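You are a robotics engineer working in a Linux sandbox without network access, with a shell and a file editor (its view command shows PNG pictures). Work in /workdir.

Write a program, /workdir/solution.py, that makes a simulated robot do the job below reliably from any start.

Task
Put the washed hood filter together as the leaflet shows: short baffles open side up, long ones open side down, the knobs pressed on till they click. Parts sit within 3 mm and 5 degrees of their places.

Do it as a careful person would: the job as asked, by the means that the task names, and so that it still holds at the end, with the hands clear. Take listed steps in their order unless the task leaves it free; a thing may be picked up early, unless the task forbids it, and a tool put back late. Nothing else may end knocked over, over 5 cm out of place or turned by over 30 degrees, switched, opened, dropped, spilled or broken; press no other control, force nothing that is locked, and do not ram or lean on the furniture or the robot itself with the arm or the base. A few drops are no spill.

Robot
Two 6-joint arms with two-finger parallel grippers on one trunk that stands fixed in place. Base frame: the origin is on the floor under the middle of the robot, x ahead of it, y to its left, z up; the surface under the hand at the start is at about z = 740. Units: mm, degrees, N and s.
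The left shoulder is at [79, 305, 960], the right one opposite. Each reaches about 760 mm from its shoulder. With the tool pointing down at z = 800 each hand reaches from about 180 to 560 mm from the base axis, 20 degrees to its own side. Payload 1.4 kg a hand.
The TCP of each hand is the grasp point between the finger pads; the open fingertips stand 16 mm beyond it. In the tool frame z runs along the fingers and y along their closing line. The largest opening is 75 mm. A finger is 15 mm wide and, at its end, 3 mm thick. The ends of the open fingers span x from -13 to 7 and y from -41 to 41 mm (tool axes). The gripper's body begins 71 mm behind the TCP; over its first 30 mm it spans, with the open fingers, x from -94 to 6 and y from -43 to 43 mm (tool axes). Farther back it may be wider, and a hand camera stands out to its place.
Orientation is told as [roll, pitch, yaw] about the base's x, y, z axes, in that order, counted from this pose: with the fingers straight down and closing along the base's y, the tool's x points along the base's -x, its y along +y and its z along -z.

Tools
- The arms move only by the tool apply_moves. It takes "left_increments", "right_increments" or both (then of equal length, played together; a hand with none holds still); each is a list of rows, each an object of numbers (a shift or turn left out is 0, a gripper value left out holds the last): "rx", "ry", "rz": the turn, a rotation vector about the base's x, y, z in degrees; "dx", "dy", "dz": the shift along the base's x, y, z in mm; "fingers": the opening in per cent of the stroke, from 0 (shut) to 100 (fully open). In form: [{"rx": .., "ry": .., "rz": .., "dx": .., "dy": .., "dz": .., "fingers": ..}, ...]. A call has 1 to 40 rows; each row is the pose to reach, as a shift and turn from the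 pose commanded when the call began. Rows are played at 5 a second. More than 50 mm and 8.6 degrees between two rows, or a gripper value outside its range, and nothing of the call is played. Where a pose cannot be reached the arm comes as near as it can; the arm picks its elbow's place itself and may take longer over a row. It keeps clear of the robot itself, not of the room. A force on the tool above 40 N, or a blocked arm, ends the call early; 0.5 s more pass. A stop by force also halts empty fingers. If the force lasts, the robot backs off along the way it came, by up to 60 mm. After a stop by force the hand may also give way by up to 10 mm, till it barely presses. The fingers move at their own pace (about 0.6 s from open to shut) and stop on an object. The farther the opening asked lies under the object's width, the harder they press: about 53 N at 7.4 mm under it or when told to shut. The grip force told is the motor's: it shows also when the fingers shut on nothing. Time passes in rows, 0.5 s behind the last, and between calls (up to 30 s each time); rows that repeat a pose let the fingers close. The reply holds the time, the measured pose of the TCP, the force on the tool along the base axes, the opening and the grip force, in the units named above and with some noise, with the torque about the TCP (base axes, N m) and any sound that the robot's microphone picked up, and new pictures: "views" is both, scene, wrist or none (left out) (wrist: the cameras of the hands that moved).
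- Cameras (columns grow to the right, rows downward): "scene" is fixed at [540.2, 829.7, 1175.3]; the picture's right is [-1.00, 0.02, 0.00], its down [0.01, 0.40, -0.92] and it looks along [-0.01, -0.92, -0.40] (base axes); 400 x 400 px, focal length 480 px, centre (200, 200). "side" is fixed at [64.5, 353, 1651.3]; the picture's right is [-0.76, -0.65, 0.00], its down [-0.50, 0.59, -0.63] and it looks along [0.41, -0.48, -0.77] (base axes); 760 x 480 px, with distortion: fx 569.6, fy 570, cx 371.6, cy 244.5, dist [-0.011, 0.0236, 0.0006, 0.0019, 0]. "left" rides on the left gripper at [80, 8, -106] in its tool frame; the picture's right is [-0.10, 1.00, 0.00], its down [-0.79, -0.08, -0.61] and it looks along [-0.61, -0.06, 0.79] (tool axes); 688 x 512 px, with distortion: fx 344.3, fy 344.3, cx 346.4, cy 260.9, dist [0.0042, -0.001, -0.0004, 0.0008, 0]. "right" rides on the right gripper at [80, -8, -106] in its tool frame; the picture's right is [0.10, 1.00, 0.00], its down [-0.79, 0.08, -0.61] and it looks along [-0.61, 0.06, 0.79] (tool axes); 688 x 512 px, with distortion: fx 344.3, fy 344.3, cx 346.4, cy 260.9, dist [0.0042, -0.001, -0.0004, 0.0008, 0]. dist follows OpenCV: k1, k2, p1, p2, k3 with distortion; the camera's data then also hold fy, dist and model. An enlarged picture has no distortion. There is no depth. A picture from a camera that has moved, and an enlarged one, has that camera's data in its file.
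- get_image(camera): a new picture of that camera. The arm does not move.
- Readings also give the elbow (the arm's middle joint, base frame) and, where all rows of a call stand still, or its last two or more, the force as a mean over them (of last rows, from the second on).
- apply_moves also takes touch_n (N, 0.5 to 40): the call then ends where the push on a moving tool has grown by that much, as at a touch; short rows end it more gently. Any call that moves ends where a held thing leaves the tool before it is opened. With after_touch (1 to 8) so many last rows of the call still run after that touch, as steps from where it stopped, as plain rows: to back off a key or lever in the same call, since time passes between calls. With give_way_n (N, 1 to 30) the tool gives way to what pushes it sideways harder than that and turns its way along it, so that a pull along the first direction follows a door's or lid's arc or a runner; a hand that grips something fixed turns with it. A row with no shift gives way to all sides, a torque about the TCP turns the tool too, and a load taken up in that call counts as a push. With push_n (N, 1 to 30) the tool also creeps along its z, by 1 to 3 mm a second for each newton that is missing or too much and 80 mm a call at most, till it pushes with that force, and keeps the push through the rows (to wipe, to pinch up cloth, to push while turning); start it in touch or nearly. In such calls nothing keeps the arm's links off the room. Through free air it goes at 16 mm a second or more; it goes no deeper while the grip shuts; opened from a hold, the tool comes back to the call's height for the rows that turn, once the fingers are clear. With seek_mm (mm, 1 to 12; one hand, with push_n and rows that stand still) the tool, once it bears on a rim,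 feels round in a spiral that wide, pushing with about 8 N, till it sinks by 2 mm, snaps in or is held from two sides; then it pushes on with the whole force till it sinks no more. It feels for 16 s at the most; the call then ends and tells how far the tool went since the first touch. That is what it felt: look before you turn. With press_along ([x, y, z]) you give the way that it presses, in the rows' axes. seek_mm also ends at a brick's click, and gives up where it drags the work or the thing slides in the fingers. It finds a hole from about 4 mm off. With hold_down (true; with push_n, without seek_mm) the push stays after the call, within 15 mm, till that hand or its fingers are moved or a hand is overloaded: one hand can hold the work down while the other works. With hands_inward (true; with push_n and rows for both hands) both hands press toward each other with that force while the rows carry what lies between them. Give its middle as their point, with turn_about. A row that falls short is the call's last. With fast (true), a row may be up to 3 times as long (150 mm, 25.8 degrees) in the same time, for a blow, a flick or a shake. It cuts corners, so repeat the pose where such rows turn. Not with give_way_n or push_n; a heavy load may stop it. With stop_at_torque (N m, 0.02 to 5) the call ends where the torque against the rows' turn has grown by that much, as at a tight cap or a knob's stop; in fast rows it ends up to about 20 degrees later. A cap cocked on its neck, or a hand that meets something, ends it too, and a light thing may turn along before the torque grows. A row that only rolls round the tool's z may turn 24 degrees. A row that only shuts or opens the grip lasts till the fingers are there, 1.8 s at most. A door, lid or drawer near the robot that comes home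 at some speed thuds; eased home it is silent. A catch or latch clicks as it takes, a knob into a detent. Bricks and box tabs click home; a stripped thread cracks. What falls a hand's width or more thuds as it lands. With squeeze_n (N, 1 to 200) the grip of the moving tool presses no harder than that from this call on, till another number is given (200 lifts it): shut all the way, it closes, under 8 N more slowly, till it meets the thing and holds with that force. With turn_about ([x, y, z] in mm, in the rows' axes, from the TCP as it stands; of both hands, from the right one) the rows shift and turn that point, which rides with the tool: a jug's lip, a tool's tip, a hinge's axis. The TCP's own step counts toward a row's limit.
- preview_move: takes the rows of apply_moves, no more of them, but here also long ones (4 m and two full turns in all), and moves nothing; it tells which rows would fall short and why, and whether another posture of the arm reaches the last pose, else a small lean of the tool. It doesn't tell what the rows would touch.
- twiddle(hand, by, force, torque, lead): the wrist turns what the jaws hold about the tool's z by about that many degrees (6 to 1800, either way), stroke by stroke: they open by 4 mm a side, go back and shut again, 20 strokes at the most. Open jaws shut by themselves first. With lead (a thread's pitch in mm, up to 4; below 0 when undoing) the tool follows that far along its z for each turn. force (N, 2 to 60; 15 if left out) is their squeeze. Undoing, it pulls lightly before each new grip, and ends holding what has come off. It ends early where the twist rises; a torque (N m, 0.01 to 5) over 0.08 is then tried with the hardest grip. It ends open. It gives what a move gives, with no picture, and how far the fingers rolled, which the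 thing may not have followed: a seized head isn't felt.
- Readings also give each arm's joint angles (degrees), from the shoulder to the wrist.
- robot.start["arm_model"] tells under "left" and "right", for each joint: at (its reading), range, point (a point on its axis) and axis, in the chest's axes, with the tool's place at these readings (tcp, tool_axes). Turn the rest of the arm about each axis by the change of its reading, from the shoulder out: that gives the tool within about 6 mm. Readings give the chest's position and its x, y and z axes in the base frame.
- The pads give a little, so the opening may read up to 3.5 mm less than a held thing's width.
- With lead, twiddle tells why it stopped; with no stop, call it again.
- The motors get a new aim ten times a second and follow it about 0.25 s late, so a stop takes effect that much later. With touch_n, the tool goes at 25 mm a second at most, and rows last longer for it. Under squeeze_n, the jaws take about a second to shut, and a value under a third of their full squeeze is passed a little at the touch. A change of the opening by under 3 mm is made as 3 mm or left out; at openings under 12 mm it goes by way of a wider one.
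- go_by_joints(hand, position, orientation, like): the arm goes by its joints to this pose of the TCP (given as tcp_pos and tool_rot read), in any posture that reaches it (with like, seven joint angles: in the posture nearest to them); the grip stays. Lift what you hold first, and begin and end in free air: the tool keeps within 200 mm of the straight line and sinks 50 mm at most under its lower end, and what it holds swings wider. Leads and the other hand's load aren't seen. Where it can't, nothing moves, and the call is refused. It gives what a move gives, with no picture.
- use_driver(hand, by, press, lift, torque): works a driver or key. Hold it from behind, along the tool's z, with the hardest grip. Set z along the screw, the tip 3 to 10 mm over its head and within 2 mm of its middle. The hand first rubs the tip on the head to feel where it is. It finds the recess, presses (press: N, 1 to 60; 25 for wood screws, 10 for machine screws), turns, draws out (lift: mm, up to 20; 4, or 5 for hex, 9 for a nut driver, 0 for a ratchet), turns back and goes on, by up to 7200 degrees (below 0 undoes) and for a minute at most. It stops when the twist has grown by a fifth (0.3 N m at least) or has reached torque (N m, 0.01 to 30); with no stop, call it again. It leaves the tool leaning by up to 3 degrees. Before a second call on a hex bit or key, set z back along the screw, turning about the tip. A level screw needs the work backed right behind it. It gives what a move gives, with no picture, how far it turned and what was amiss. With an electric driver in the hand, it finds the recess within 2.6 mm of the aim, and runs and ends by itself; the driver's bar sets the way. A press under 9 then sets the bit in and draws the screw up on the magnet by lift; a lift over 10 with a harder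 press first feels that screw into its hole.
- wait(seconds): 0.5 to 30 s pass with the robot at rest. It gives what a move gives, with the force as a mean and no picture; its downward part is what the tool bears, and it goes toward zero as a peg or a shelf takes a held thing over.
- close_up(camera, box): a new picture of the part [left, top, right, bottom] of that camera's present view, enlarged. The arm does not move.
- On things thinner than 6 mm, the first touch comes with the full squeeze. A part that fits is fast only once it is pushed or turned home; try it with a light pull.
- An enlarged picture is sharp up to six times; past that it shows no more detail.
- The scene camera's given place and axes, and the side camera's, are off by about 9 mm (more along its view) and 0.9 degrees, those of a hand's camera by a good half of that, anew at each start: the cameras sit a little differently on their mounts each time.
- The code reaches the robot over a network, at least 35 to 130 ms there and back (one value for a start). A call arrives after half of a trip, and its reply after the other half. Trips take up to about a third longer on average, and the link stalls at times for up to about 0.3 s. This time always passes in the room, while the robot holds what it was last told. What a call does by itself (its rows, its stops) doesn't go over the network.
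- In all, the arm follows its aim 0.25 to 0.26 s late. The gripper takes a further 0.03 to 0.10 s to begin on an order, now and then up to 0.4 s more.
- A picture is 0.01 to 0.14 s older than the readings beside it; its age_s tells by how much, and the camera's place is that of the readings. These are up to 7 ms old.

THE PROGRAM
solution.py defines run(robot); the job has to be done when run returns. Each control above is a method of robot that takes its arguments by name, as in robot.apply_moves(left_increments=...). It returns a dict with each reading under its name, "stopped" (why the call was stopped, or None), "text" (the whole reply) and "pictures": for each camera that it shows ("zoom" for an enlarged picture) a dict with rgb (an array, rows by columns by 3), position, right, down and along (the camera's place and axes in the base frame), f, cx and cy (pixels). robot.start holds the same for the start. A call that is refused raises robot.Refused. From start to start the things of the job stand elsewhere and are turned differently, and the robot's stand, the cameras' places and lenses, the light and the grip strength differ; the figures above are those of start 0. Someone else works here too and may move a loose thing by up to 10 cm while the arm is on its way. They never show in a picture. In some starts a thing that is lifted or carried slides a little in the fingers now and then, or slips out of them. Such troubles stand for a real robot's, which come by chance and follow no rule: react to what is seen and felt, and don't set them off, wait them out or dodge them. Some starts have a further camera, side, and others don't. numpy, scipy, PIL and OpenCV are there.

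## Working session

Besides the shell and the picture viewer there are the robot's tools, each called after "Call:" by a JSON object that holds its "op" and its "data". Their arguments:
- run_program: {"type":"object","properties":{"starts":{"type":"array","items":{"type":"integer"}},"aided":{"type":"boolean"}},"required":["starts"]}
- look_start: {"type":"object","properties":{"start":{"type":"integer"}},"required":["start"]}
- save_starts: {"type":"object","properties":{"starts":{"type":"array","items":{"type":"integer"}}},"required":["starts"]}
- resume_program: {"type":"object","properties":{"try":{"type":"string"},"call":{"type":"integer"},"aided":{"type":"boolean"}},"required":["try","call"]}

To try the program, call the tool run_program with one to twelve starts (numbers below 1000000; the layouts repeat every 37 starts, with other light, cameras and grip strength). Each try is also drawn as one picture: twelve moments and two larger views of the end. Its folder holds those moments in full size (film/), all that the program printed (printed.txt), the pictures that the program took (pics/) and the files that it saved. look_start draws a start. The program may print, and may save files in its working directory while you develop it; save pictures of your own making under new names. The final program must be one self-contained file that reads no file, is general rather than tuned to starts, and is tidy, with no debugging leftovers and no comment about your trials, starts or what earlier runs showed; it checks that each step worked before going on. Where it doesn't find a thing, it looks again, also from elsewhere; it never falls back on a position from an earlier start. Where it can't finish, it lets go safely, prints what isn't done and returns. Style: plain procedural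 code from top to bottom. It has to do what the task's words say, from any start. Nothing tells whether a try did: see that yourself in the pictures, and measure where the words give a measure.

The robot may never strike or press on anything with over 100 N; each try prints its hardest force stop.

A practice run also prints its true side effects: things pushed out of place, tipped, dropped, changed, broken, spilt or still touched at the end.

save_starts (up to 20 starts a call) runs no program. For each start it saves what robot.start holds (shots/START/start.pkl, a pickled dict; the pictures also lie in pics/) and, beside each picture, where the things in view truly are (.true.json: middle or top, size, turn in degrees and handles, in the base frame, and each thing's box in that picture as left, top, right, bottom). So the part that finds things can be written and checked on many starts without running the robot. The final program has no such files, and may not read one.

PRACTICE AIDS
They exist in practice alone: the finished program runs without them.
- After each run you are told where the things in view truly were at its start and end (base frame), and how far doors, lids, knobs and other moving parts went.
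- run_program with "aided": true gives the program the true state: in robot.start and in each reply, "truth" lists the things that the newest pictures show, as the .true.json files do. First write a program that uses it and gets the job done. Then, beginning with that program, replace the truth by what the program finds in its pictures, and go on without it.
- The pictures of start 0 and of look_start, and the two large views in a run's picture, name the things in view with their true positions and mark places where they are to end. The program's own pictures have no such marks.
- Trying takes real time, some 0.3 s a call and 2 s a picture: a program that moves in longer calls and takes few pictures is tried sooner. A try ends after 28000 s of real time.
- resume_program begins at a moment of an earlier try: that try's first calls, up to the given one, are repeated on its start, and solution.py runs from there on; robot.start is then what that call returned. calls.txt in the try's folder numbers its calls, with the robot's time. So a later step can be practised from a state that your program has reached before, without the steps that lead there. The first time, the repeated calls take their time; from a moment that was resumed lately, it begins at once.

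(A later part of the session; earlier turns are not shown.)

```bash
cd /workdir; cat src/b_vision.py
```

```text
# ---------------------------------------------------------------- fitting shapes to a picture

def shot_of(picture):
    """A hand's picture without its distortion, its colours balanced on the grey of the gripper."""
    up = np.array([picture[axis][2] for axis in ("right", "down", "along")])
    f, centre = picture["f"], np.array([picture["cx"], picture["cy"]]) - 0.5
    lens = [np.array([[f, 0, centre[0]], [0, fy, centre[1]], [0, 0, 1]]) for fy in (picture.get("fy", f), f)]
    maps = cv2.initUndistortRectifyMap(lens[0], np.array(picture.get("dist", [0] * 5), float), None, lens[1],
                                       picture["rgb"].shape[1::-1], cv2.CV_32F)
    rgb = cv2.remap(picture["rgb"], *maps, cv2.INTER_CUBIC, borderMode=cv2.BORDER_REPLICATE)
    cast = np.median(rgb[476:510, 220:450], axis=(0, 1)) + 1
    rgb = np.float32(rgb * (cast.mean() / cast))
    tone = cv2.GaussianBlur(np.log(rgb + 25), (0, 0), 0.7)
    return Record(rgb=rgb, f=f, centre=centre, size=np.array(rgb.shape[1::-1]), up=up, tone=tone,
                  grey=np.clip((0.44 - np.ptp(tone, axis=2)) / 0.2, 0.02, 1), explained=np.zeros_like(tone[..., 0]))


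def pixels(shot, points):
    return shot.centre + shot.f * points[:, :2] / np.maximum(points[:, 2:], 1)


def in_picture(shot, points):
    u = pixels(shot, points)
    return (points[:, 2] > 15) & (u > 3).all(1) & (u < shot.size - 4).all(1)


def entry(solids, T, points, grow=0):
    """At what share of the way from the camera to each point a body at T is met; all in the camera's axes."""
    back = inv(T)
    rays, first = points @ back[:3, :3].T, np.full(len(points), np.inf)
    for s in solids:
        slope = s.planes[:, :3] @ rays.T + 1e-9
        t = -(s.planes @ back[:, 3] - grow)[:, None] / slope
        into = np.where(slope < 0, t, 0).max(0, initial=0)
        first = np.where(into < np.minimum(first, np.where(slope > 0, t, np.inf).min(0, initial=np.inf)), into, first)
    return first


def behind(solids, T, points, grow):
    return entry(solids, T, points, grow) < 1


def visible(shot, form, T, screens):
    """The edge points that show. Screens are (bodies, pose, margin) that may stand before them."""
    points, rays = apply(T, form.points), form.points - inv(T)[:3, 3]
    front1, front2 = np.sum(rays * form.n1, 1) < 0, np.sum(rays * form.n2, 1) < 0
    crease = front1 & (np.sum(form.n1 * form.n2, 1) < 0.9)
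    index = np.flatnonzero(((front1 != front2) | crease) & in_picture(shot, points))
    for solids, place, grow in list(screens) + [(form.solids, T, -0.15)]:
        index = index[~behind(solids, place, points[index], grow)]
    return index


def edges_of(shot, form, T, index, prior):
    """Where these edge points lie in the picture, and how they move across the edge with the pose."""
    points, along = apply(T, form.points[index]), form.along[index] @ T[:3, :3].T
    depth = points[:, 2:]
    tangent = along[:, :2] - points[:, :2] * along[:, 2:] / depth
    length = norm(tangent, axis=1, keepdims=True) + 1e-9
    tangent /= length
    normal = tangent[:, ::-1] * (-1, 1)
    slope = (np.c_[normal, -np.sum(normal * points[:, :2], 1)[:, None] / depth] * shot.f / depth) @ T[:3, :3]
    J = np.c_[slope, np.radians(np.cross(form.points[index], slope))]
    n1, n2, up = form.n1[index], form.n2[index], shot.up @ T[:3, :3]
    upper, lower = np.where((n1 @ up > n2 @ up)[:, None], [n1, n2], [n2, n1])
    on_top = upper @ up > 0.5
    inward = on_top * np.sign(np.sum(slope * (upper * np.sum(n1 * n2, 1, keepdims=True) - lower), 1))
    weight = form.weight[index] * np.where(on_top, 1, 0.6) * np.minimum(1, length * shot.f / depth)[:, 0]
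    leverage = weight * np.sum(J @ inv((J.T * weight) @ J + 30 * inv(prior)) * J, 1)
    return Record(at=pixels(shot, points), tangent=tangent, normal=normal, J=J, weight=weight,
                  inward=inward[:, None], share=(weight / weight.sum() + leverage / leverage.sum()) / 2)


def contrast(shot, edges, reach):
    """The strength of the picture's edges, every half pixel across each of the shape's edges.

    Also how much each counts: half if it is explained otherwise, and at a top face as far as that side is grey.
    """
    def sample(image, across, along):
        u = (edges.at + along * edges.tangent)[:, None] + across[..., None] * edges.normal[:, None]
        return cv2.remap(image, np.float32(u), None, cv2.INTER_LINEAR, borderMode=cv2.BORDER_REPLICATE)

    across = np.arange(-reach - 0.5, reach + 0.6, 0.5)
    tone = sum(sample(shot.tone, across, k) for k in range(-2, 3)) / 5
    grey = np.where(edges.inward, sample(shot.grey, across[1:-1] + 2 * edges.inward, 0), 1)
    return norm(tone[:, 2:] - tone[:, :-2], axis=2), grey * (1 - sample(shot.explained, across[1:-1], 0) / 2)


def rough_fit(shot, form, T, prior, screens, seed):
    """The best of many poses drawn round T."""
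    random = np.random.default_rng(seed)
    edges = edges_of(shot, form, T, random.permutation(visible(shot, form, T, screens))[:500], prior)
    spread = np.sqrt(np.sum(edges.J @ prior * edges.J, 1))
    reach = int(np.clip(3 * np.percentile(spread, 95), 8, 60))
    strength, grey = contrast(shot, edges, reach)
    strength = np.float32(grey * strength / (strength + 0.08))
    tries = random.normal(size=(4000, 6)) @ np.linalg.cholesky(prior).T
    for blur in np.geomspace(reach / 6, 0.8, 7):
        ridge = cv2.GaussianBlur(strength, (0, 1), 2 * blur) - cv2.GaussianBlur(strength, (0, 1), 8 * blur)
        ridge[:, [0, -1]] = 0
        column = np.clip(np.rint(2 * (tries @ edges.J.T + reach)), 0, 4 * reach).astype(int)
        score = ridge[np.arange(len(ridge)), column] @ edges.share
        score = score / max(score.max(), 1e-6) - 0.01 * np.sum(tries @ inv(prior) * tries, 1)
        best = tries[np.argsort(-score)[:50]]
        near = inv((edges.J.T * edges.share) @ edges.J / (0.6 * blur) ** 2 + 4 * inv(prior))
        tries = np.vstack([best, np.repeat(best, 20, 0) + random.normal(size=(1000, 6)) @ np.linalg.cholesky(near).T])
    return T @ twist(best[0])


def fine_fit(shot, form, T, expected, prior, screens):
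    """Draws the shape's edges onto the picture's. Gives the pose, a score, and the pose's covariance."""
    for reach, widths in ((6, np.geomspace(3, 1.2, 8)), (4, (1.2, 1, 0.8, 0.7, 0.6, 0.6))):
        index = visible(shot, form, T, screens)
        if len(index) < 12:
            return Record(pose=T, score=0, covariance=prior)
        edges = edges_of(shot, form, T, index, prior)
        strength, grey = contrast(shot, edges, reach)
        a, b, c = strength[:, :-2], strength[:, 1:-1], strength[:, 2:]
        vertex = np.clip(0.5 * (a - c) / np.minimum(a - 2 * b + c, -1e-9), -0.5, 0.5)
        offset = 0.5 * (np.arange(1, 4 * reach) + vertex) - reach
        clear = np.maximum(b - 0.012, 0) * ((b > a) & (b >= c))
        clear = grey[:, 1:-1] * clear / (clear + 0.04)
        step, gone = np.zeros(6), between(expected, T)
        for width in widths:
            miss = offset - (edges.J @ step)[:, None]
            match = clear * np.exp(-0.5 * (miss / width) ** 2)
            total = match.sum(1) + 1e-9
            weighted = edges.J.T * edges.weight * total / (total + 0.25) / (2 * width) ** 2
            covariance = inv(weighted @ edges.J + inv(prior))
            step += covariance @ (weighted @ (np.sum(match * miss, 1) / total) - inv(prior) @ (step + gone))
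        T = T @ twist(step)
    match = (clear * np.exp(-0.5 * miss ** 2)).max(1)
    return Record(pose=T, score=match @ edges.share, covariance=covariance)


def fit(shot, form, T, prior, screens=()):
    if len(visible(shot, form, T, screens)) < 12:
        return Record(pose=T, score=0, covariance=prior)
    starts = [T] + [rough_fit(shot, form, T, prior, screens, seed) for seed in range(2)]
    fits = [fine_fit(shot, form, start, T, 4 * prior, screens) for start in starts]
    return max(fits, key=lambda f: f.score - 0.006 * between(T, f.pose) @ inv(prior) @ between(T, f.pose))


def camera_mount(reply, hand):
    """Where the camera sits on the tool, measured from the fingertips in its own picture."""
    picture = reply["pictures"][hand]
    left, _, right = np.linalg.svd(np.c_[picture["right"], picture["down"], picture["along"]])
    camera = pose(picture["position"])
    camera[:3, :3] = left @ right
    tips = shape(finger_solids(reply[hand + "_width"]), 2)
    tips.weight *= np.clip((tips.points[:, 2] + 30) / 30, 1e-3, 1)
    shot, T = shot_of(picture), inv(camera) @ read_tool(reply, hand)
    shot.up = T[:3, 2]
    return inv(fit(shot, tips, T, np.diag(np.square([4, 4, 5, 0.08, 0.08, 0.08]))).pose)


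# ---------------------------------------------------------------- spotting things by their colour

CELL = 2.5
GRID = np.stack(np.meshgrid(np.arange(170, 830, CELL), np.arange(-650, 700, CELL), indexing="ij"), -1)
SHOWS_AT = {"frame": 14, "short": 7, "long": 12.8, "bar": 5.5, "knob": 14}   # height of the face seen from above

def zones(kind, x, y):
    """The parts of a thing's outline seen from above: those on it and those round it."""
    x, y, (length, width, _) = np.abs(x), np.abs(y), SHAPES[kind].high
    if kind == "knob":
        return [np.hypot(x, y) < 9], [np.abs(np.hypot(x, y) - 22) < 4]
    if kind == "frame":
        return ([(np.abs(x - 83) < 13) & (y < 125), (np.abs(y - 132) < 7) & (x < 90)],
                [(np.abs(x - 116) < 8) & (y < 140), (np.abs(y - 157) < 8) & (x < 100)])
    on = y < width - 3
    return ([on & (x < length - 3), on & (np.abs(x - length + 9) < 6)],
            [(np.abs(y - width - 9) < 4) & (x < length), on & (np.abs(x - length - 9) < 6)])


def stencil(kind, yaw):
    half = int(norm(SHAPES[kind].high[:2]) / CELL) + 10
    x, y = np.mgrid[-half:half + 1, -half:half + 1] * CELL
    c, s = np.cos(np.radians(yaw)), np.sin(np.radians(yaw))
    on, around = zones(kind, c * x + s * y, c * y - s * x)
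    return [np.float32(sum(z / z.sum() for z in group) / len(group) / 2) for group in (on, around)]


def from_above(shot, eye, height, screens):
    """The picture laid onto a level plane: how metallic and how dark each cell is, zero where unseen."""
    points = apply(inv(eye), np.c_[GRID.reshape(-1, 2), np.full(GRID.size // 2, height)])
    seen = in_picture(shot, points) & (norm(points, axis=1) < 2.2 * (eye[2, 3] - height))
    for solids, place, grow in screens:
        seen[seen] = ~behind(solids, place, points[seen], grow)
    u = pixels(shot, points).reshape(GRID.shape).astype(np.float32)
    rgb = cv2.remap(cv2.GaussianBlur(shot.rgb, (0, 0), 1), u, None, cv2.INTER_LINEAR) + np.float32(1)
    seen, light = seen.reshape(GRID.shape[:2]), rgb.max(2)
    dark = np.clip((0.55 - light / (np.median(light[seen]) if seen.any() else 255)) / 0.1, -1, 1)
    metal = np.minimum(np.clip((rgb.min(2) / light - 0.75) / 0.06, -1, 1), -dark)
    return np.float32(metal * seen), np.float32(dark * seen), np.float32(seen)


def spot(shot, eye, kind, screens, least, unseen=0):
    """Level poses at which the picture shows something like this kind of thing, each with a score.

    Up to a third of the outline that is out of sight counts as unseen: 1 for it, -1 against it.
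    """
    def under(layer, weights):
        return cv2.filter2D(layer, -1, weights, borderType=cv2.BORDER_CONSTANT)

    metal, dark, seen = from_above(shot, eye, REST_Z + SHOWS_AT[kind], screens)
    yaws = [0] if kind == "knob" else np.arange(-90, 90, 2 if kind == "bar" else 4)
    scores = []
    for yaw in yaws:
        on, around = stencil(kind, yaw)
        inside = under(np.maximum(dark, np.minimum(metal, 0)) if kind == "knob" else metal, on)
        score = inside - under(dark if kind == "knob" else metal, around)
        if unseen:
            score += unseen * np.minimum(1 - under(seen, on + around), 0.33)
        scores.append(score * (inside > 0.15))
    best, which, found = np.max(scores, 0), np.argmax(scores, 0), []
    while best.max() > least and len(found) < 8:
        cell = np.unravel_index(best.argmax(), best.shape)
        T = pose((*GRID[cell], REST_Z), (0, 0, yaws[which[cell]]))
        found.append((best[cell], T))
        best[(np.abs((GRID - GRID[cell]) @ T[:2, :2]) < SHAPES[kind].high[:2] + 12).all(2)] = 0
    return found


# ---------------------------------------------------------------- what is known, and how well

# An arm's error: its base's pose, its joints' zeros, their sag and play under weight, and its tool's pose.
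ARM_SPREAD = np.r_[4, 4, 4, 0.6, 0.6, 0.6, [1.5] * 6, [0.15] * 6, [0.2] * 6, 3, 3, 3, 1.5, 1.5, 1.5]
ARM_DRIFT = np.r_[[0] * 24, 0.5, 0.5, 0.5, 0.1, 0.1, 0.1]    # what 200 mm of travel add to it
ARM_RATTLE = 0.12 * (np.arange(30) == 6)                     # no weight takes up the first joint's play
ON_TRAY = (15, 15, 0.3, 0.2, 0.1, 6)
SLID = np.array([7, 1, 4, 2, 8, 1])                          # how far a part may slide in the fingers


def begin(robot):
    kinds = ["frame"] + [kind for kind, places in PLACES.items() for _ in places]
    things = [Record(kind=kind, form=SHAPES[kind], pose=None, home=None, holder=None, place=None,
                     lost=True, fast=False, match=np.inf, slot=np.arange(6) + 60 + 6 * i) for i, kind in enumerate(kinds)]
    arms = {hand: Record(slot=np.arange(30) + 30 * i, mount=camera_mount(robot.start, hand), clarity=0.6,
                         command=joints_for(hand, read_tool(robot.start, hand)), slack=0, trim=0,
                         last_look=read_tool(robot.start, hand)) for i, hand in enumerate(HANDS)}
    spread = np.r_[ARM_SPREAD, ARM_SPREAD, np.ones(6 * len(things))]
    return Record(robot=robot, reply=robot.start, heard="", arms=arms, things=things, frame=things[0],
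                  state=np.zeros(len(spread)), covariance=np.diag(spread ** 2))


def joints(job, hand):
    return joints_for(hand, read_tool(job.reply, hand), straightest=1)


def tool(job, hand, q=None, state=None):
    """The true pose of the tool at these readings of the joints."""
    q = joints(job, hand) if q is None else q
    base, zero, sag, play, tip = (job.state if state is None else state)[job.arms[hand].slot].reshape(5, 6)
    root, torques = pose(shoulder(hand)), gravity_torques(hand, q)
    q = q + zero + sag * torques + play * np.tanh(torques / 0.1)
    return root @ twist(base) @ inv(root) @ forward(hand, q) @ twist(tip)


def aim(job, hand, T):
    """The readings of the joints at which the tool truly is at T."""
    q = joints_for(hand, T)
    for _ in range(2):
        q = joints_for(hand, forward(hand, q) @ inv(tool(job, hand, q)) @ T)
    return q


def camera(job, hand, state=None):
    return tool(job, hand, state=state) @ job.arms[hand].mount


def where(job, thing, state=None):
    """A thing's pose in the base frame. Its own pose is kept in the axes of its holder: a hand or the frame."""
    own = thing.pose if state is None else thing.pose @ twist(state[thing.slot])
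    if thing.holder == "frame":
        return where(job, job.frame, state) @ own
    return tool(job, thing.holder, state=state) @ own if thing.holder else own


def suppose(job, thing, T, spread, holder=None):
    """Forgets what was known about a thing's pose and starts anew from T."""
    thing.pose, thing.holder, thing.lost = T, holder, False
    job.covariance[thing.slot] = job.covariance[:, thing.slot] = 0
    doubt(job, thing, spread)


def doubt(job, thing, spread):
    job.covariance[thing.slot, thing.slot] += np.square(spread) * (1, 1, 1, 1, 1, thing.kind != "knob") + 1e-3


def lose(job, thing):
    """Keeps only the pose at which a thing was last believed to be."""
    thing.pose, thing.holder, thing.place, thing.lost = where(job, thing), None, None, True


def known(job):
    return [thing for thing in job.things if not (thing.lost or thing.holder == "frame" and job.frame.lost)]


def middle(T, thing):
    return apply(T, (0, 0, thing.form.high[2] / 2))


def covers(job, thing, point, margin=8):
    """Whether a point lies over or under a thing that stands upright."""
    T = where(job, thing)
    return bool((np.abs(apply(inv(T), (*point[:2], T[2, 3]))[:2]) < thing.form.high[:2] + margin).all())


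def listen(job, reply):
    job.heard += "".join(line for line in reply["text"].splitlines() if line.startswith("heard"))
    return reply


def photo(job, hand):
    arm, now = job.arms[hand], read_tool(job.reply, hand)
    travel = min(norm(between(arm.last_look, now) * (1, 1, 1, 3, 3, 3)) / 200 + 0.05, 2)
    job.covariance[arm.slot, arm.slot] += travel * ARM_DRIFT ** 2 + ARM_RATTLE ** 2
    arm.last_look = now
    shot = shot_of(listen(job, job.robot.get_image(camera=hand))["pictures"][hand])
    shot.hand = hand
    return shot


def screens_in(job, shot, things, grow=0.7):
    back = inv(camera(job, shot.hand))
    return ([(hand_solids(job.reply[hand + "_width"]), back @ tool(job, hand), 1.5) for hand in HANDS]
            + [(thing.form.solids, back @ where(job, thing), grow) for thing in things])


def track(job, shot, thing, found=None, leeway=30):
    """Looks for a thing where it is expected, at most about leeway beside that, and learns from the fit."""
    def view(state):
        return inv(camera(job, shot.hand, state)) @ where(job, thing, state)

    arm = job.arms[shot.hand]
    expected, J = view(job.state), np.zeros((6, len(job.state)))
    for i in {*thing.slot, *job.frame.slot, *arm.slot, *job.arms.get(thing.holder, arm).slot}:
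        J[:, i] = between(expected, view(job.state + 0.01 * (np.arange(len(job.state)) == i))) / 0.01
    ray = np.r_[inv(expected)[:3, 3], 0, 0, 0]
    blur = np.diag(np.square([0.15, 0.15, 0.15, 0.1, 0.1, 0.1]))
    blur += np.outer(ray, ray) * (0.002 if thing is job.frame else 0.005) ** 2
    spread = J @ job.covariance @ J.T
    if found is None:
        beside = np.diag([1, 1, 1, 0, 0, 1.5]) - np.outer(ray, ray) / (ray @ ray)
        screens = screens_in(job, shot, [other for other in known(job) if other is not thing])
        found = fit(shot, thing.form, expected, inv(inv(spread + 4 * blur) + beside / leeway ** 2), screens)
        if thing.holder in HANDS and found.score < 0.85 * arm.clarity:
            slid = fit(shot, thing.form, expected, spread + np.diag(SLID ** 2), screens)
            if slid.score > max(found.score + 0.08, 0.7 * arm.clarity):
                doubt(job, thing, SLID)
                return track(job, shot, thing, slid)
    surprise, total = between(expected, found.pose), spread + found.covariance + blur
    if found.score < 0.62 * arm.clarity or surprise @ inv(total) @ surprise > 45:
        return False
    if thing is job.frame:
        arm.clarity += 0.2 * (found.score + 0.04 - arm.clarity)
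    gain = job.covariance @ J.T @ inv(total)
    job.state += gain @ surprise
    job.covariance -= gain @ total @ gain.T
    for other in job.things:
        if other.pose is not None:
            other.pose = other.pose @ twist(job.state[other.slot])
        job.state[other.slot] = 0
    return True


def find_frame(job, shot):
    """Enters the frame if the picture shows it. The camera may still be tilted some degrees from its reading."""
    frame, screens, spots = job.frame, screens_in(job, shot, []), []
    for tilt in (-6, -3, 0, 3, 6):
        eye = camera(job, shot.hand) @ spin(x=tilt)
        spots += [(score, inv(eye) @ T, T) for score, T in spot(shot, eye, "frame", screens, 0.4)]
    inside = [thing for thing in job.things if thing.holder == "frame"]
    prior = np.diag(np.square([10, 10, 12, 3, 3, 3]))
    for _, seen_at, T in sorted(spots, key=lambda s: -s[0])[:6]:
        if frame.pose is not None and T[:3, 0] @ frame.pose[:3, 0] < 0:
            seen_at, T = seen_at @ spin(z=180), T @ spin(z=180)
        found = Record(pose=seen_at)
        for spread in (prior, prior / 9):
            contents = [(thing.form.solids, found.pose @ thing.pose, 0.7) for thing in inside]
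            found = fit(shot, frame.form, found.pose, spread, screens + contents)
        if found.score > 0.68 * job.arms[shot.hand].clarity:
            suppose(job, frame, T, (40, 40, 0.3, 0.2, 0.1, 8) if frame.pose is None else (40, 40, 2, 1, 1, 8))
            frame.lost = not track(job, shot, frame, found)
            if not frame.lost:
                return


def enter_parts(job, shot):
    """Enters the parts that the picture shows on their trays. Where two kinds fit, the better match stays."""
    eye, screens, spots = camera(job, shot.hand), screens_in(job, shot, []), []
    for kind in PLACES:
        least, unseen = {"bar": (0.68, 0.5), "knob": (0.7, 0)}.get(kind, (0.76, -1))
        spots += [(score, kind, T) for score, T in spot(shot, eye, kind, screens, least, unseen)]
    for score, kind, T in sorted(spots, key=lambda s: -s[0]):
        there = [thing for thing in known(job) if covers(job, thing, T[:3, 3])]
        new = next((thing for thing in job.things if thing.kind == kind and thing.pose is None), None)
        if there and there[0].kind == kind:
            there[0].match = max(there[0].match, score)
            track(job, shot, there[0])
        elif new and all(other.match < score for other in there):
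            for other in there:
                other.lost = True
            suppose(job, new, T, ON_TRAY)
            new.match, fits = score, track(job, shot, new, leeway=3)
            for other in there:
                other.lost = False
            for mistaken in there if fits else [new]:
                mistaken.pose, mistaken.lost = None, True
```

```bash
cd /workdir; cat src/b_w_find.py; cat src/d_job.py
```

```text
# ---------------------------------------------------------------- finding a lost part

def swollen(mask, size):
    return cv2.dilate(np.uint8(mask), np.ones((size, size))) > 0


def edge_marks(shot, form, T, screens):
    """The pixels on and beside a shape's visible edges."""
    index, marks = visible(shot, form, T, screens), np.zeros(shot.grey.shape, np.uint8)
    ends = [pixels(shot, apply(T, form.points[index] + reach * form.along[index])) for reach in (-1.5, 1.5)]
    cv2.polylines(marks, list(np.int32(np.rint(np.stack(ends, 1)))), False, 1)
    return swollen(marks, 5)


def take_stock(job, shot, kind):
    """Notes for each pixel what the known things explain, and whether it has the colour of metal."""
    shot.eye, shot.screens = camera(job, shot.hand), screens_in(job, shot, known(job))
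    shot.pixels = np.float32(np.stack(np.meshgrid(*map(np.arange, shot.size)), -1))
    shot.rays = np.dstack([(shot.pixels - shot.centre) / shot.f, np.ones(shot.grey.shape)])
    depths = [entry(solids, T, shot.rays.reshape(-1, 3)).reshape(shot.grey.shape) for solids, T, _ in shot.screens]
    shot.depth, shot.light, shot.colour = np.min(depths, 0), shot.tone.max(2), np.ptp(shot.tone, axis=2)
    black = [True] * len(HANDS) + [thing.kind == "knob" for thing in known(job)]
    shot.black = swollen(np.isfinite(np.compress(black, depths, 0)).any(0), 15)
    shot.stray = (shot.colour < 0.17) & (shot.light > np.median(shot.light) - 0.3) & ~swollen(np.isfinite(shot.depth), 7)
    shot.lines = cv2.Canny(np.uint8(np.clip(110 * (shot.tone - 3.3), 0, 255)), 14, 28, L2gradient=True) > 0
    for i, thing in enumerate(known(job) if kind != "knob" else [], len(HANDS)):
        shot.explained[edge_marks(shot, thing.form, shot.screens[i][1], shot.screens[:i] + shot.screens[i + 1:])] = 1


def at_height(shot, u, height):
    """The points at this height over the table that show at these pixels."""
    rays = np.c_[(u - shot.centre) / shot.f, np.ones(len(u))] @ shot.eye[:3, :3].T
    return shot.eye[:3, 3] + rays * (REST_Z + height - shot.eye[2, 3]) / np.minimum(rays[:, 2:], -0.01)


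def knob_guesses(shot):
    """Poses of a knob at the patches of its size that are darkest against what is round them."""
    def ring(radius, image):
        spokes = [np.float32(shot.pixels + scale[..., None] * u) for u in circle(radius, 0)[::2, :2]]
        return np.sort([cv2.remap(image, u, None, cv2.INTER_LINEAR, borderMode=cv2.BORDER_REPLICATE) for u in spokes], 0)

    fall, light, guesses = -shot.rays @ shot.up, cv2.GaussianBlur(shot.light, (0, 0), 1.5), []
    scale = shot.f * fall / (shot.eye[2, 3] - REST_Z - 20)
    dark = ring(18, light)[1:9].mean(0) - ring(8.5, light + 2 * np.maximum(shot.colour - 0.3, 0))[6:11].mean(0)
    dark *= ~shot.black & (fall > 0.5)
    for _ in range(3):
        _, darkest, _, u = cv2.minMaxLoc(dark)
        cv2.circle(dark, u, 25, 0, -1)
        heights = (10, 26, 42) if swollen(np.isfinite(shot.depth), 25)[u[::-1]] else (10,)
        for height in heights * (darkest > 0.28):
            T = pose(at_height(shot, np.array([u]), height)[0] - (0, 0, 10))
            guesses += [(T @ lying("knob", turn), (4, 4, 4, 12, 12, 0.1)) for turn in [pose()] + TIPPED["knob"]]
    return guesses


def edge_guesses(shot, kind):
    """Poses of a baffle or bar along the longest straight edges of metal that nothing explains."""
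    def mean_along(image, ends):
        u = np.clip(np.linspace(*ends, 30), 0, shot.size - 1).astype(int)
        return image[u[:, 1], u[:, 0]].mean()

    lines, edges = cv2.createLineSegmentDetector().detect(np.uint8(np.clip(shot.rgb.min(2), 0, 255)))[0], []
    for ends in () if lines is None else lines.reshape(-1, 2, 2):
        (a, b), across = at_height(shot, ends, 20), (ends[1] - ends[0])[::-1] * (4, -4) / norm(ends[1] - ends[0])
        grey = max(mean_along(shot.grey, ends + across), mean_along(shot.grey, ends - across))
        length = norm(b - a) * grey * (1 - mean_along(shot.explained, ends))
        if length > 25 and max(a[0], b[0]) < 780 and max(norm(p - shot.eye[:3, 3]) for p in (a, b)) < 550:
            edges.append((length, a, b))
    half, width, _ = SHAPES[kind].high
    guesses = []
    for _, a, b in sorted(edges, key=lambda edge: -edge[0])[:6]:
        T = pose((a + b) / 2 - (0, 0, 13), (0, 0, np.degrees(np.arctan2(*(b - a)[1::-1]))))
        spare = half - norm(b - a) / 2
        guesses += [(T @ pose((along, side * width, 0)) @ lying(kind, turn), (8, 6, 8, 18, 5, 2))
                    for along in ((-spare, spare) if spare > 12 else (0,))
                    for side in (-0.8, 0.8) for turn in [pose()] + TIPPED[kind]]
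    return guesses


def wrong_shading(shot, kind, T):
    """From 0 to 1: a baffle's flat side is evenly lit, whereas its hollow side darkens toward the walls."""
    if kind not in WEB:
        return 0
    web = apply(T, [(x, y, WEB[kind] + 0.7) for y in range(-12, 13, 3) for x in range(-64, 65, 8)])
    u = tuple(np.clip(pixels(shot, web), 0, shot.size - 1).astype(int).T[::-1])
    seen = (in_picture(shot, web) & (web[:, 2] < shot.depth[u])).reshape(9, -1).all(0)
    if not seen.any():
        return 0.5
    light, eye = shot.light[u].reshape(9, -1)[:, seen], inv(T)[1:3, 3]
    hollow = eye[1] / norm(eye) * (1 if kind == "short" else -1)
    return abs(hollow) * np.clip((0.08 - np.ptp(np.median(light - light.mean(0), 1))) / 0.04 * np.sign(hollow), 0, 1)


def contact(job, thing, T):
    """How deep a part at T sinks into the table or the known things; below zero, how far it is clear of them."""
    corners = apply(T, thing.form.corners)
    depths = [REST_Z - corners[:, 2].min()]
    for other in known(job):
        P = where(job, other)
        depths += [depth_in(other.form.solids, apply(inv(P), corners)).max(),
                   depth_in(thing.form.solids, apply(inv(T) @ P, other.form.points[::2])).max()]
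    return max(depths)


def merit(job, shot, thing, found):
    """How well a fit explains the picture: by its edges, and by what lies within and round its outline."""
    T, form = shot.eye @ found.pose, thing.form
    u = np.clip(pixels(shot, apply(found.pose, form.corners)), 0, shot.size - 1).astype(int)[:, ::-1]
    part = tuple(slice(max(low - 9, 0), high + 10) for low, high in zip(u.min(0), u.max(0)))
    scene = shot.depth[part]
    inside = entry(form.solids, found.pose, shot.rays[part].reshape(-1, 3)).reshape(scene.shape) < scene
    around = swollen(inside, 9 if thing.kind == "knob" else 15) & ~swollen(inside, 4)
    others = [middle(where(job, other), other) for other in known(job) if other is not job.frame]
    if not around.any() or any(norm(middle(T, thing) - other) < 14 for other in others):
        return 0
    shown = len(visible(shot, form, found.pose, shot.screens)) / (len(visible(shot, form, found.pose, [])) + 1)
    shown *= in_picture(shot, apply(found.pose, form.points)).mean()
    adrift = max(0, abs(contact(job, thing, T) + 1) - 4)
    value = found.score * min(1, 0.1 + 1.1 * shown) - 0.025 * adrift - 0.04 * (T[2, 2] < 0.7)
    if thing.kind == "knob":
        darker = np.percentile(shot.light[part][around], 25) - np.percentile(shot.light[part][inside], 75)
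        return value + 0.5 * min(darker, 0.4) - 0.15
    plain = ~swollen(~inside, 5) & ~edge_marks(shot, form, found.pose, shot.screens)[part]
    value -= (shot.lines[part][plain].sum() + 2) / (plain.sum() + 20) + 0.3 * (1 - shot.grey[part][inside].mean())
    value += 0.1 * shot.stray[part][inside].mean() - 0.6 * shot.stray[part][around].mean()
    return value - 0.1 * wrong_shading(shot, thing.kind, found.pose)


def try_pose(job, shot, thing, T, prior):
    found = fit(shot, thing.form, inv(shot.eye) @ T, prior, shot.screens)
    return Record(pose=shot.eye @ found.pose, covariance=found.covariance,
                  merit=merit(job, shot, thing, found) / job.arms[shot.hand].clarity)


def distinct(thing, tried, count):
    """The best of the tried poses that differ from each other."""
    best = []
    for found in sorted(tried, key=lambda found: -found.merit):
        if found.merit > 0.45 and all(norm(middle(found.pose, thing) - middle(other.pose, thing)) > 6
                                      or found.pose[:3, 2] @ other.pose[:3, 2] < 0.97 for other in best):
            best.append(found)
    return best[:count]


def candidates(job, shot, thing):
    """The poses at which the picture may show a lost part, the likeliest first."""
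    def attempt(guesses):
        return [try_pose(job, shot, thing, T, np.diag(np.square(spread))) for T, spread in guesses]

    kind, centre = thing.kind, pose(middle(pose(), thing))
    take_stock(job, shot, kind)
    if kind == "knob":
        return distinct(thing, attempt(knob_guesses(shot)), 10)
    spots = [T for _, T in spot(shot, shot.eye, kind, screens_in(job, shot, known(job), 4), 0.6, 0.5)[:3]]
    level = [T @ lying(kind, turn) for T in spots for turn in [pose()] + TIPPED[kind]]
    level += [thing.pose] + [job.frame.pose @ place for place in PLACES[kind]]
    tried = attempt(edge_guesses(shot, kind) + [(T, (8, 5, 5, 8, 3, 3)) for T in level])
    tried += attempt((found.pose @ centre @ spin(x=roll) @ inv(centre), (8, 6, 6, 8, 4, 2))
                     for found in distinct(thing, tried, 3) for roll in range(30, 360, 30))
    return distinct(thing, tried, 10)


def find_again(job, thing, looks):
    """Enters a lost part at the pose that two pictures, each with its candidates, bear out best."""
    leeway, best = np.diag(np.square([2.5, 2.5, 2.5, 1, 0.7, 0.7])), 2 * 0.62
    for (_, options), (shot, _) in (looks, looks[::-1]):
        for found in options:
            checked = try_pose(job, shot, thing, found.pose, 4 * found.covariance + leeway)
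            if found.merit + checked.merit > best:
                best = found.merit + checked.merit
                suppose(job, thing, checked.pose, (4, 4, 3, 4, 2.5, 2))


# ---------------------------------------------------------------- looking round

def look_at(job, hand, point, distance=300, facing=0.3):
    park(job, OTHER[hand])
    travel(job, hand, view_pose(job, hand, np.array([*point[:2], REST_Z + 10]), distance, facing), 75)
    shot = photo(job, hand)
    shot.has_frame = not job.frame.lost and track(job, shot, job.frame)
    return shot


def look_twice(job, shot, thing):
    """Where the picture may show a lost part, looks at that spot from another side, too."""
    options = candidates(job, shot, thing)
    if options:
        x, y, _ = middle(options[0].pose, thing)
        second = look_at(job, shot.hand, (x, y + (60 if y > shot.eye[1, 3] else -60)), 260, 0)
        find_again(job, thing, [(shot, options), (second, candidates(job, second, thing))])


def search(job, thing, near, hands=HANDS):
    """Looks for a thing that is not where it was expected, from near to far."""
    hands = [hand for hand in hands if not held_by(job, hand)]
    points = sorted(((x, y) for x in (330, 450, 570, 680) for y in range(-510, 600, 170)), key=lambda p: norm(p - near[:2]))
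    views = [(hand, near) for hand in sorted(hands, key=lambda hand: -SIDE[hand] * near[1]) if SIDE[hand] * near[1] > -150]
    views += [(hand, point) for point in points for hand in hands if SIDE[hand] * point[1] >= 0]
    for hand, point in views:
        shot = look_at(job, hand, point)
        if thing is job.frame:
            find_frame(job, shot)
        elif thing.pose is None:
            enter_parts(job, shot)
        else:
            look_twice(job, shot, thing)
        if not thing.lost:
            return True
    return False


def survey(job):
    """Finds the frame, learns both arms' errors from it, and finds the parts. Gives what it misses."""
    frame = job.frame
    for hand in HANDS:
        if frame.lost or not look_at(job, hand, frame.pose[:3, 3], 330).has_frame:
            frame.lost = True
            if not search(job, frame, np.array([550, 40]) if frame.pose is None else frame.pose[:3, 3], [hand]):
                return [frame]
        x, y = frame.pose[:2, 3]
        look_at(job, hand, (x, y), 230, 1)
        enter_parts(job, look_at(job, hand, (x - 210, y), 320))
        for ahead in (390, 500, 610):
            beside = [t.pose[1, 3] for t in known(job) if t.kind in ("short", "long") and (t.pose[1, 3] - y) * SIDE[hand] > 0]
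            enter_parts(job, look_at(job, hand, (ahead, np.mean(beside or [y + 350 * SIDE[hand]])), 320))
    for _ in job.things:
        for thing in [thing for thing in job.things if thing.lost][:1]:
            alike = [other.pose[:3, 3] for other in known(job) if other.kind == thing.kind]
            if not search(job, thing, np.mean(alike or [frame.pose[:3, 3]], axis=0)):
                return [thing]
    for thing in job.things:
        thing.home = thing.pose
    return [thing for thing in job.things if thing.lost]


def sight(job, hand, thing):
    """Finds a lying thing again from close by, or else gives it up as lost."""
    shot = photo(job, hand)
    if thing is not job.frame:
        track(job, shot, job.frame)
    if not track(job, shot, thing):
        lose(job, thing)
    return not thing.lost


def sits(job, thing, place):
    """Whether a part is seen to be in its place."""
    T = inv(job.frame.pose @ place) @ where(job, thing)
    return (np.abs(T[:3, 3]) < (3.2, 3.2, 3.8)).all() and (np.abs(T[1:3, 0]) < 0.04).all() and T[2, 2] > 0.985


# ---------------------------------------------------------------- handling parts

def approach(job, thing, plan, opening):
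    """Brings the open fingers to the planned pose at a thing, looking twice on the way."""
    hand = plan.hand
    park(job, OTHER[hand])
    travel(job, hand, raised(drawn_back(where(job, thing) @ plan.grasp, 20), 30), opening)
    for distance in (20, 0):
        doubt(job, thing, (2, 2, 0.3, 0.3, 0.3, 0.5))
        if not sight(job, hand, thing):
            return False
        settle(job, hand, drawn_back(where(job, thing) @ plan.grasp, distance), 1.5, 3)
    return True


def holds(job, plan):
    width = job.reply[plan.hand + "_width"]
    return width > 0.3 and abs(width + 1 - plan.width) < 4


def let_go(job, thing, plan):
    """Opens the fingers a little and draws them back, to where the camera sees the part."""
    hand = plan.hand
    set_fingers(job, hand, plan.width + FREE_GAP[thing.kind])
    out = drawn_back(tool(job, hand), 22)
    back = -35 * np.r_[(out @ job.arms[hand].mount)[:2, 2], 0] * (thing.kind != "bar")
    move(job, hand, straight(tool(job, hand), out) + [raised(out, 18), at_safe_height(job, hand, pose(back) @ raised(out, 18))])


def pick(job, thing, plan):
    if not approach(job, thing, plan, plan.width + PICK_GAP[thing.kind]):
        return False
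    set_fingers(job, plan.hand, 0)
    if not holds(job, plan):
        let_go(job, thing, plan)
        doubt(job, thing, (3, 3, 2, 3, 2, 2))
        return False
    missed = between(plan.grasp, inv(where(job, thing)) @ tool(job, plan.hand)) * (1, 0, 1, 0, 1, 0)
    suppose(job, thing, inv(plan.hold @ twist(missed)), (3, 1, 2.5, 1.5, 3, 1.2), plan.hand)
    return True


def line_up(job, thing, plan, goal, height, eyes):
    """Brings the held part this high over its goal, which is given in the frame's axes.

    False if the frame is not seen.
    """
    blind = 0
    for _ in range(6):
        shots = [photo(job, eye) for eye in eyes]
        if not any([track(job, shot, job.frame) for shot in shots]):
            blind += 1
            if blind == 3:
                return False
            doubt(job, job.frame, (4, 4, 0, 0, 0, 1.5))
        elif not any([track(job, shot, thing) for shot in shots]):
            doubt(job, thing, SLID)
        else:
            target = within_reach(job, thing, raised(job.frame.pose @ goal, height))
            off = between(target, where(job, thing))
            if norm(off[:2]) < 1.2 and -1.5 < off[2] < 5 and abs(off[5]) * thing.form.high[0] < 70 and norm(off[3:5]) < 2.5:
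                break
            settle(job, plan.hand, raised(target, np.clip(off[2] - 1, 0, 2.5)) @ inv(thing.pose), 1.1, 2)
            doubt(job, thing, (0.3, 0, 0.3, 0, 0.3, 0))
        if not holds(job, plan):
            break
    return True


def outward(hand, T):
    way = np.r_[T[:2, 3] - shoulder(hand)[:2], 0]
    return way / norm(way)


def height_over(job, hand, T):
    return tool(job, hand)[2, 3] - T[2, 3]


def feel_in(job, hand, T, distances):
    """Slides the held part out and back under a light push, until it has sunk to about the tool pose T."""
    for distance in distances:
        if height_over(job, hand, T) < 4.5:
            break
        beside = pose(distance * outward(hand, T)) @ raised(T, height_over(job, hand, T))
        move(job, hand, straight(tool(job, hand), beside, 2.5), force=(0, 0, -4))


def lower(job, hand, T, distances=()):
    """Lowers the tool to T, feeling round where something bars the way. False if it stays too high."""
    move(job, hand, straight(tool(job, hand), T, 5))
    if height_over(job, hand, T) < 2:
        return True
    if height_over(job, hand, T) < 9:
        bear_down(job, hand, 3)
    feel_in(job, hand, T, distances)
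    down = height_over(job, hand, T) < 4.5
    bear_down(job, hand, 0)
    return down


def press_on(job, hand, T):
    """Feels the held knob onto its stud and presses ever harder till it clicks, the tool about at T."""
    settle(job, hand, pose(-3.5 * outward(hand, T)) @ raised(T, 11), 1, 3)
    job.heard = ""
    feel_in(job, hand, T, (-3.5, 1, 5, 8, -4, -9, -3.5, 1, 5))
    for newtons in range(8, 30, 4):
        off = (tool(job, hand) - T)[:3, 3]
        if "snap" in job.heard or norm(off[:2]) > 12 or not -12 < off[2] < 4.5:
            break
        bear_down(job, hand, newtons)
    bear_down(job, hand, 0)
    return "snap" in job.heard


def put_in(job, thing, plan):
    """Sets the held part into the frame, trying again where it rides up on something. False if it won't go in."""
    hand, kind, goal = plan.hand, thing.kind, plan.goal
    height = (26 if kind in ("short", "long") else 42) - goal[2, 3]
    eyes = [hand, OTHER[hand]] if kind == "bar" else [hand]
    nearer = 1.2 * (kind in ("long", "bar"))
    inward = -1.4 * np.sign(goal[1, 3]) if kind == "short" and abs(goal[1, 3]) > 90 else 0
    for aside in (0, 0, -1.5, 1.5, 0):
        aimed = pose((-nearer, inward + aside, 0)) @ goal
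        hover = tool_for(job, thing, raised(job.frame.pose @ aimed, height + 10))
        if norm((hover - tool(job, hand))[:2, 3]) > 20:
            travel(job, hand, hover)
            if kind == "bar" and holds(job, plan):
                ends = apply(job.frame.pose @ goal, [(x, 0, 15) for x in (-110, 110)])
                travel(job, eyes[1], view_pose(job, eyes[1], max(ends, key=lambda p: p[1] * SIDE[eyes[1]]), 250, 1), 75)
        else:
            move(job, hand, straight(tool(job, hand), hover))
        if holds(job, plan) and not line_up(job, thing, plan, aimed, height, eyes):
            job.frame.lost = True
            if search(job, job.frame, job.frame.pose[:3, 3]):
                park(job, OTHER[hand])
                continue
            job.frame.lost = False
        if not holds(job, plan):
            return False
        seat = tool_for(job, thing, job.frame.pose @ aimed)
        if press_on(job, hand, seat) if kind == "knob" else lower(job, hand, seat, (-4, -9, -3, 2, 6)):
            thing.fast = kind == "knob"
            leave_in_frame(job, thing, plan, goal, eyes[-1])
            return True
        doubt(job, thing, (1, 0.3, 1, 1, 2, 0.5))
        doubt(job, job.frame, (1, 1, 0, 0, 0, 0.3))
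    return False


def leave_in_frame(job, thing, plan, T, eye):
    suppose(job, thing, T, (1.5, 1.5, 1.5, 2, 1.2, 0.7), "frame")
    doubt(job, job.frame, (1, 1, 0, 0, 0, 0.3))
    let_go(job, thing, plan)
    if not thing.fast:
        sight(job, eye, thing)
    park(job, OTHER[plan.hand])


def put_by(job, thing, plan, goal):
    """Sets the held part down beside the frame."""
    hand = plan.hand
    park(job, OTHER[hand])
    travel(job, hand, tool_for(job, thing, raised(goal, 15)))
    if holds(job, plan):
        shot = photo(job, hand)
        track(job, shot, job.frame)
        track(job, shot, thing)
        lower(job, hand, tool_for(job, thing, goal))
        suppose(job, thing, goal, (3, 3, 1, 1, 1, 2))
        let_go(job, thing, plan)
        if goal[2, 2] > 0.99:
            sight(job, hand, thing)
        else:
            lose(job, thing)


def carry(job, thing, plan):
    """Picks a part up and sets it down as planned. One that won't go in is put back, to be taken anew."""
    goal, plan.goal = plan.goal, inv(job.frame.pose) @ plan.goal
    if not pick(job, thing, plan):
        return
    if not covers(job, job.frame, goal[:3, 3]):
        put_by(job, thing, plan, goal)
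    elif not put_in(job, thing, plan) and holds(job, plan):
        if covers(job, job.frame, plan.start[:3, 3]):
            leave_in_frame(job, thing, plan, inv(job.frame.pose) @ where(job, thing), plan.hand)
        else:
            put_by(job, thing, plan, plan.start)
    if thing.holder in HANDS:
        lose(job, thing)


def drag(job, thing, plan):
    """Draws a thing nearer with the tips of the open fingers, pulling harder as long as it does not follow."""
    hand, distance, step = plan.hand, norm(plan.pull), 12 if thing is job.frame else 45
    if not approach(job, thing, plan, plan.opening):
        return
    start, way, gone, newtons = where(job, thing) @ plan.grasp, plan.pull / distance, 0, 0
    while gone < distance + 3 + newtons / 3 and newtons < 30:
        goal = pose(way * min(gone + step, distance + 12 + newtons / 3)) @ start
        move(job, hand, straight(tool(job, hand), goal), force=newtons * way if newtons else None)
        before, gone = gone, max(gone, (tool(job, hand) - start)[:3, 3] @ way)
        newtons += 4 * (gone - before < 4)
    bear_down(job, hand, 0)
    move(job, hand, straight(tool(job, hand), raised(pose(-4 * way) @ tool(job, hand), 50)))
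    thing.pose = pose(way * max(gone - 6 - newtons / 3, 0)) @ thing.pose
    lose(job, thing)


# ---------------------------------------------------------------- the job

def fill(job, kind, place):
    """Brings a part of this kind to the place. True once it is seen to sit there."""
    loose = [thing for thing in job.things if thing.kind == kind and thing.place is None]
    thing = min(loose, key=lambda t: where(job, t)[0, 3] - 1000 * covers(job, job.frame, where(job, t)[:3, 3]))
    for _ in range(10):
        if thing.lost and not search(job, thing, thing.pose[:3, 3]):
            return False
        start = where(job, thing)
        if thing.fast if kind == "knob" else sits(job, thing, place):
            suppose(job, thing, inv(job.frame.pose) @ start, (1, 1, 1, 1, 1, 0.5), "frame")
            thing.place = place
            return True
        plan = route(job, thing, start, place) if start[2, 2] > 0.7 else righting_plan(job, thing)
        if plan.price > 8 and kind in ("short", "long") and not covers(job, job.frame, start[:3, 3]):
            pull = drag_plan(job, thing, place)
            if pull.price < plan.price and (start[2, 2] > 0.7 or plan.price == np.inf):
                drag(job, thing, pull)
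                continue
        if plan.price == np.inf:
            return False
        carry(job, thing, plan)
    return False


def review(job, kind):
    """Looks whether all parts of this kind still sit in their places; those that do not are given up as lost."""
    doubtful = [thing for thing in job.things if thing.kind == kind and not thing.fast]
    for hand in sorted(HANDS, key=lambda hand: norm(tool(job, hand)[:2, 3] - job.frame.pose[:2, 3])):
        if doubtful:
            shot = look_at(job, hand, job.frame.pose[:3, 3], 270)
            doubtful = [thing for thing in doubtful if not (track(job, shot, thing) and sits(job, thing, thing.place))]
    for thing in doubtful:
        lose(job, thing)
    return not doubtful


def assemble(job):
    """Does the leaflet's steps in their order. Gives what could not be done, or None."""
    for thing in survey(job):
        return f"a part ({thing.kind}) was not found, so nothing is assembled"
    for _ in range(3):
        plan = frame_drag_plan(job)
        if not plan.pull.any():
            break
        drag(job, job.frame, plan)
        if not search(job, job.frame, job.frame.pose[:3, 3]):
            return "the frame was not found again, so nothing is assembled"
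    for kind, places in PLACES.items():
        parts = [thing for thing in job.things if thing.kind == kind]
        supply = np.mean([thing.home[:3, 3] for thing in parts], axis=0)
        for _ in range(3):
            for place in sorted(places, key=lambda P: -norm((job.frame.pose @ P)[:3, 3] - supply)):
                if not any(thing.place is place for thing in parts) and not fill(job, kind, place):
                    return f"a part ({kind}) could not be put in its place; the steps after it are left undone"
            if review(job, kind):
                break
    return None


def run(robot):
    job = begin(robot)
    trouble = assemble(job)
    for hand in HANDS:
        park(job, hand)
    print(f"Not done: {trouble}." if trouble else "The filter is assembled.")
```

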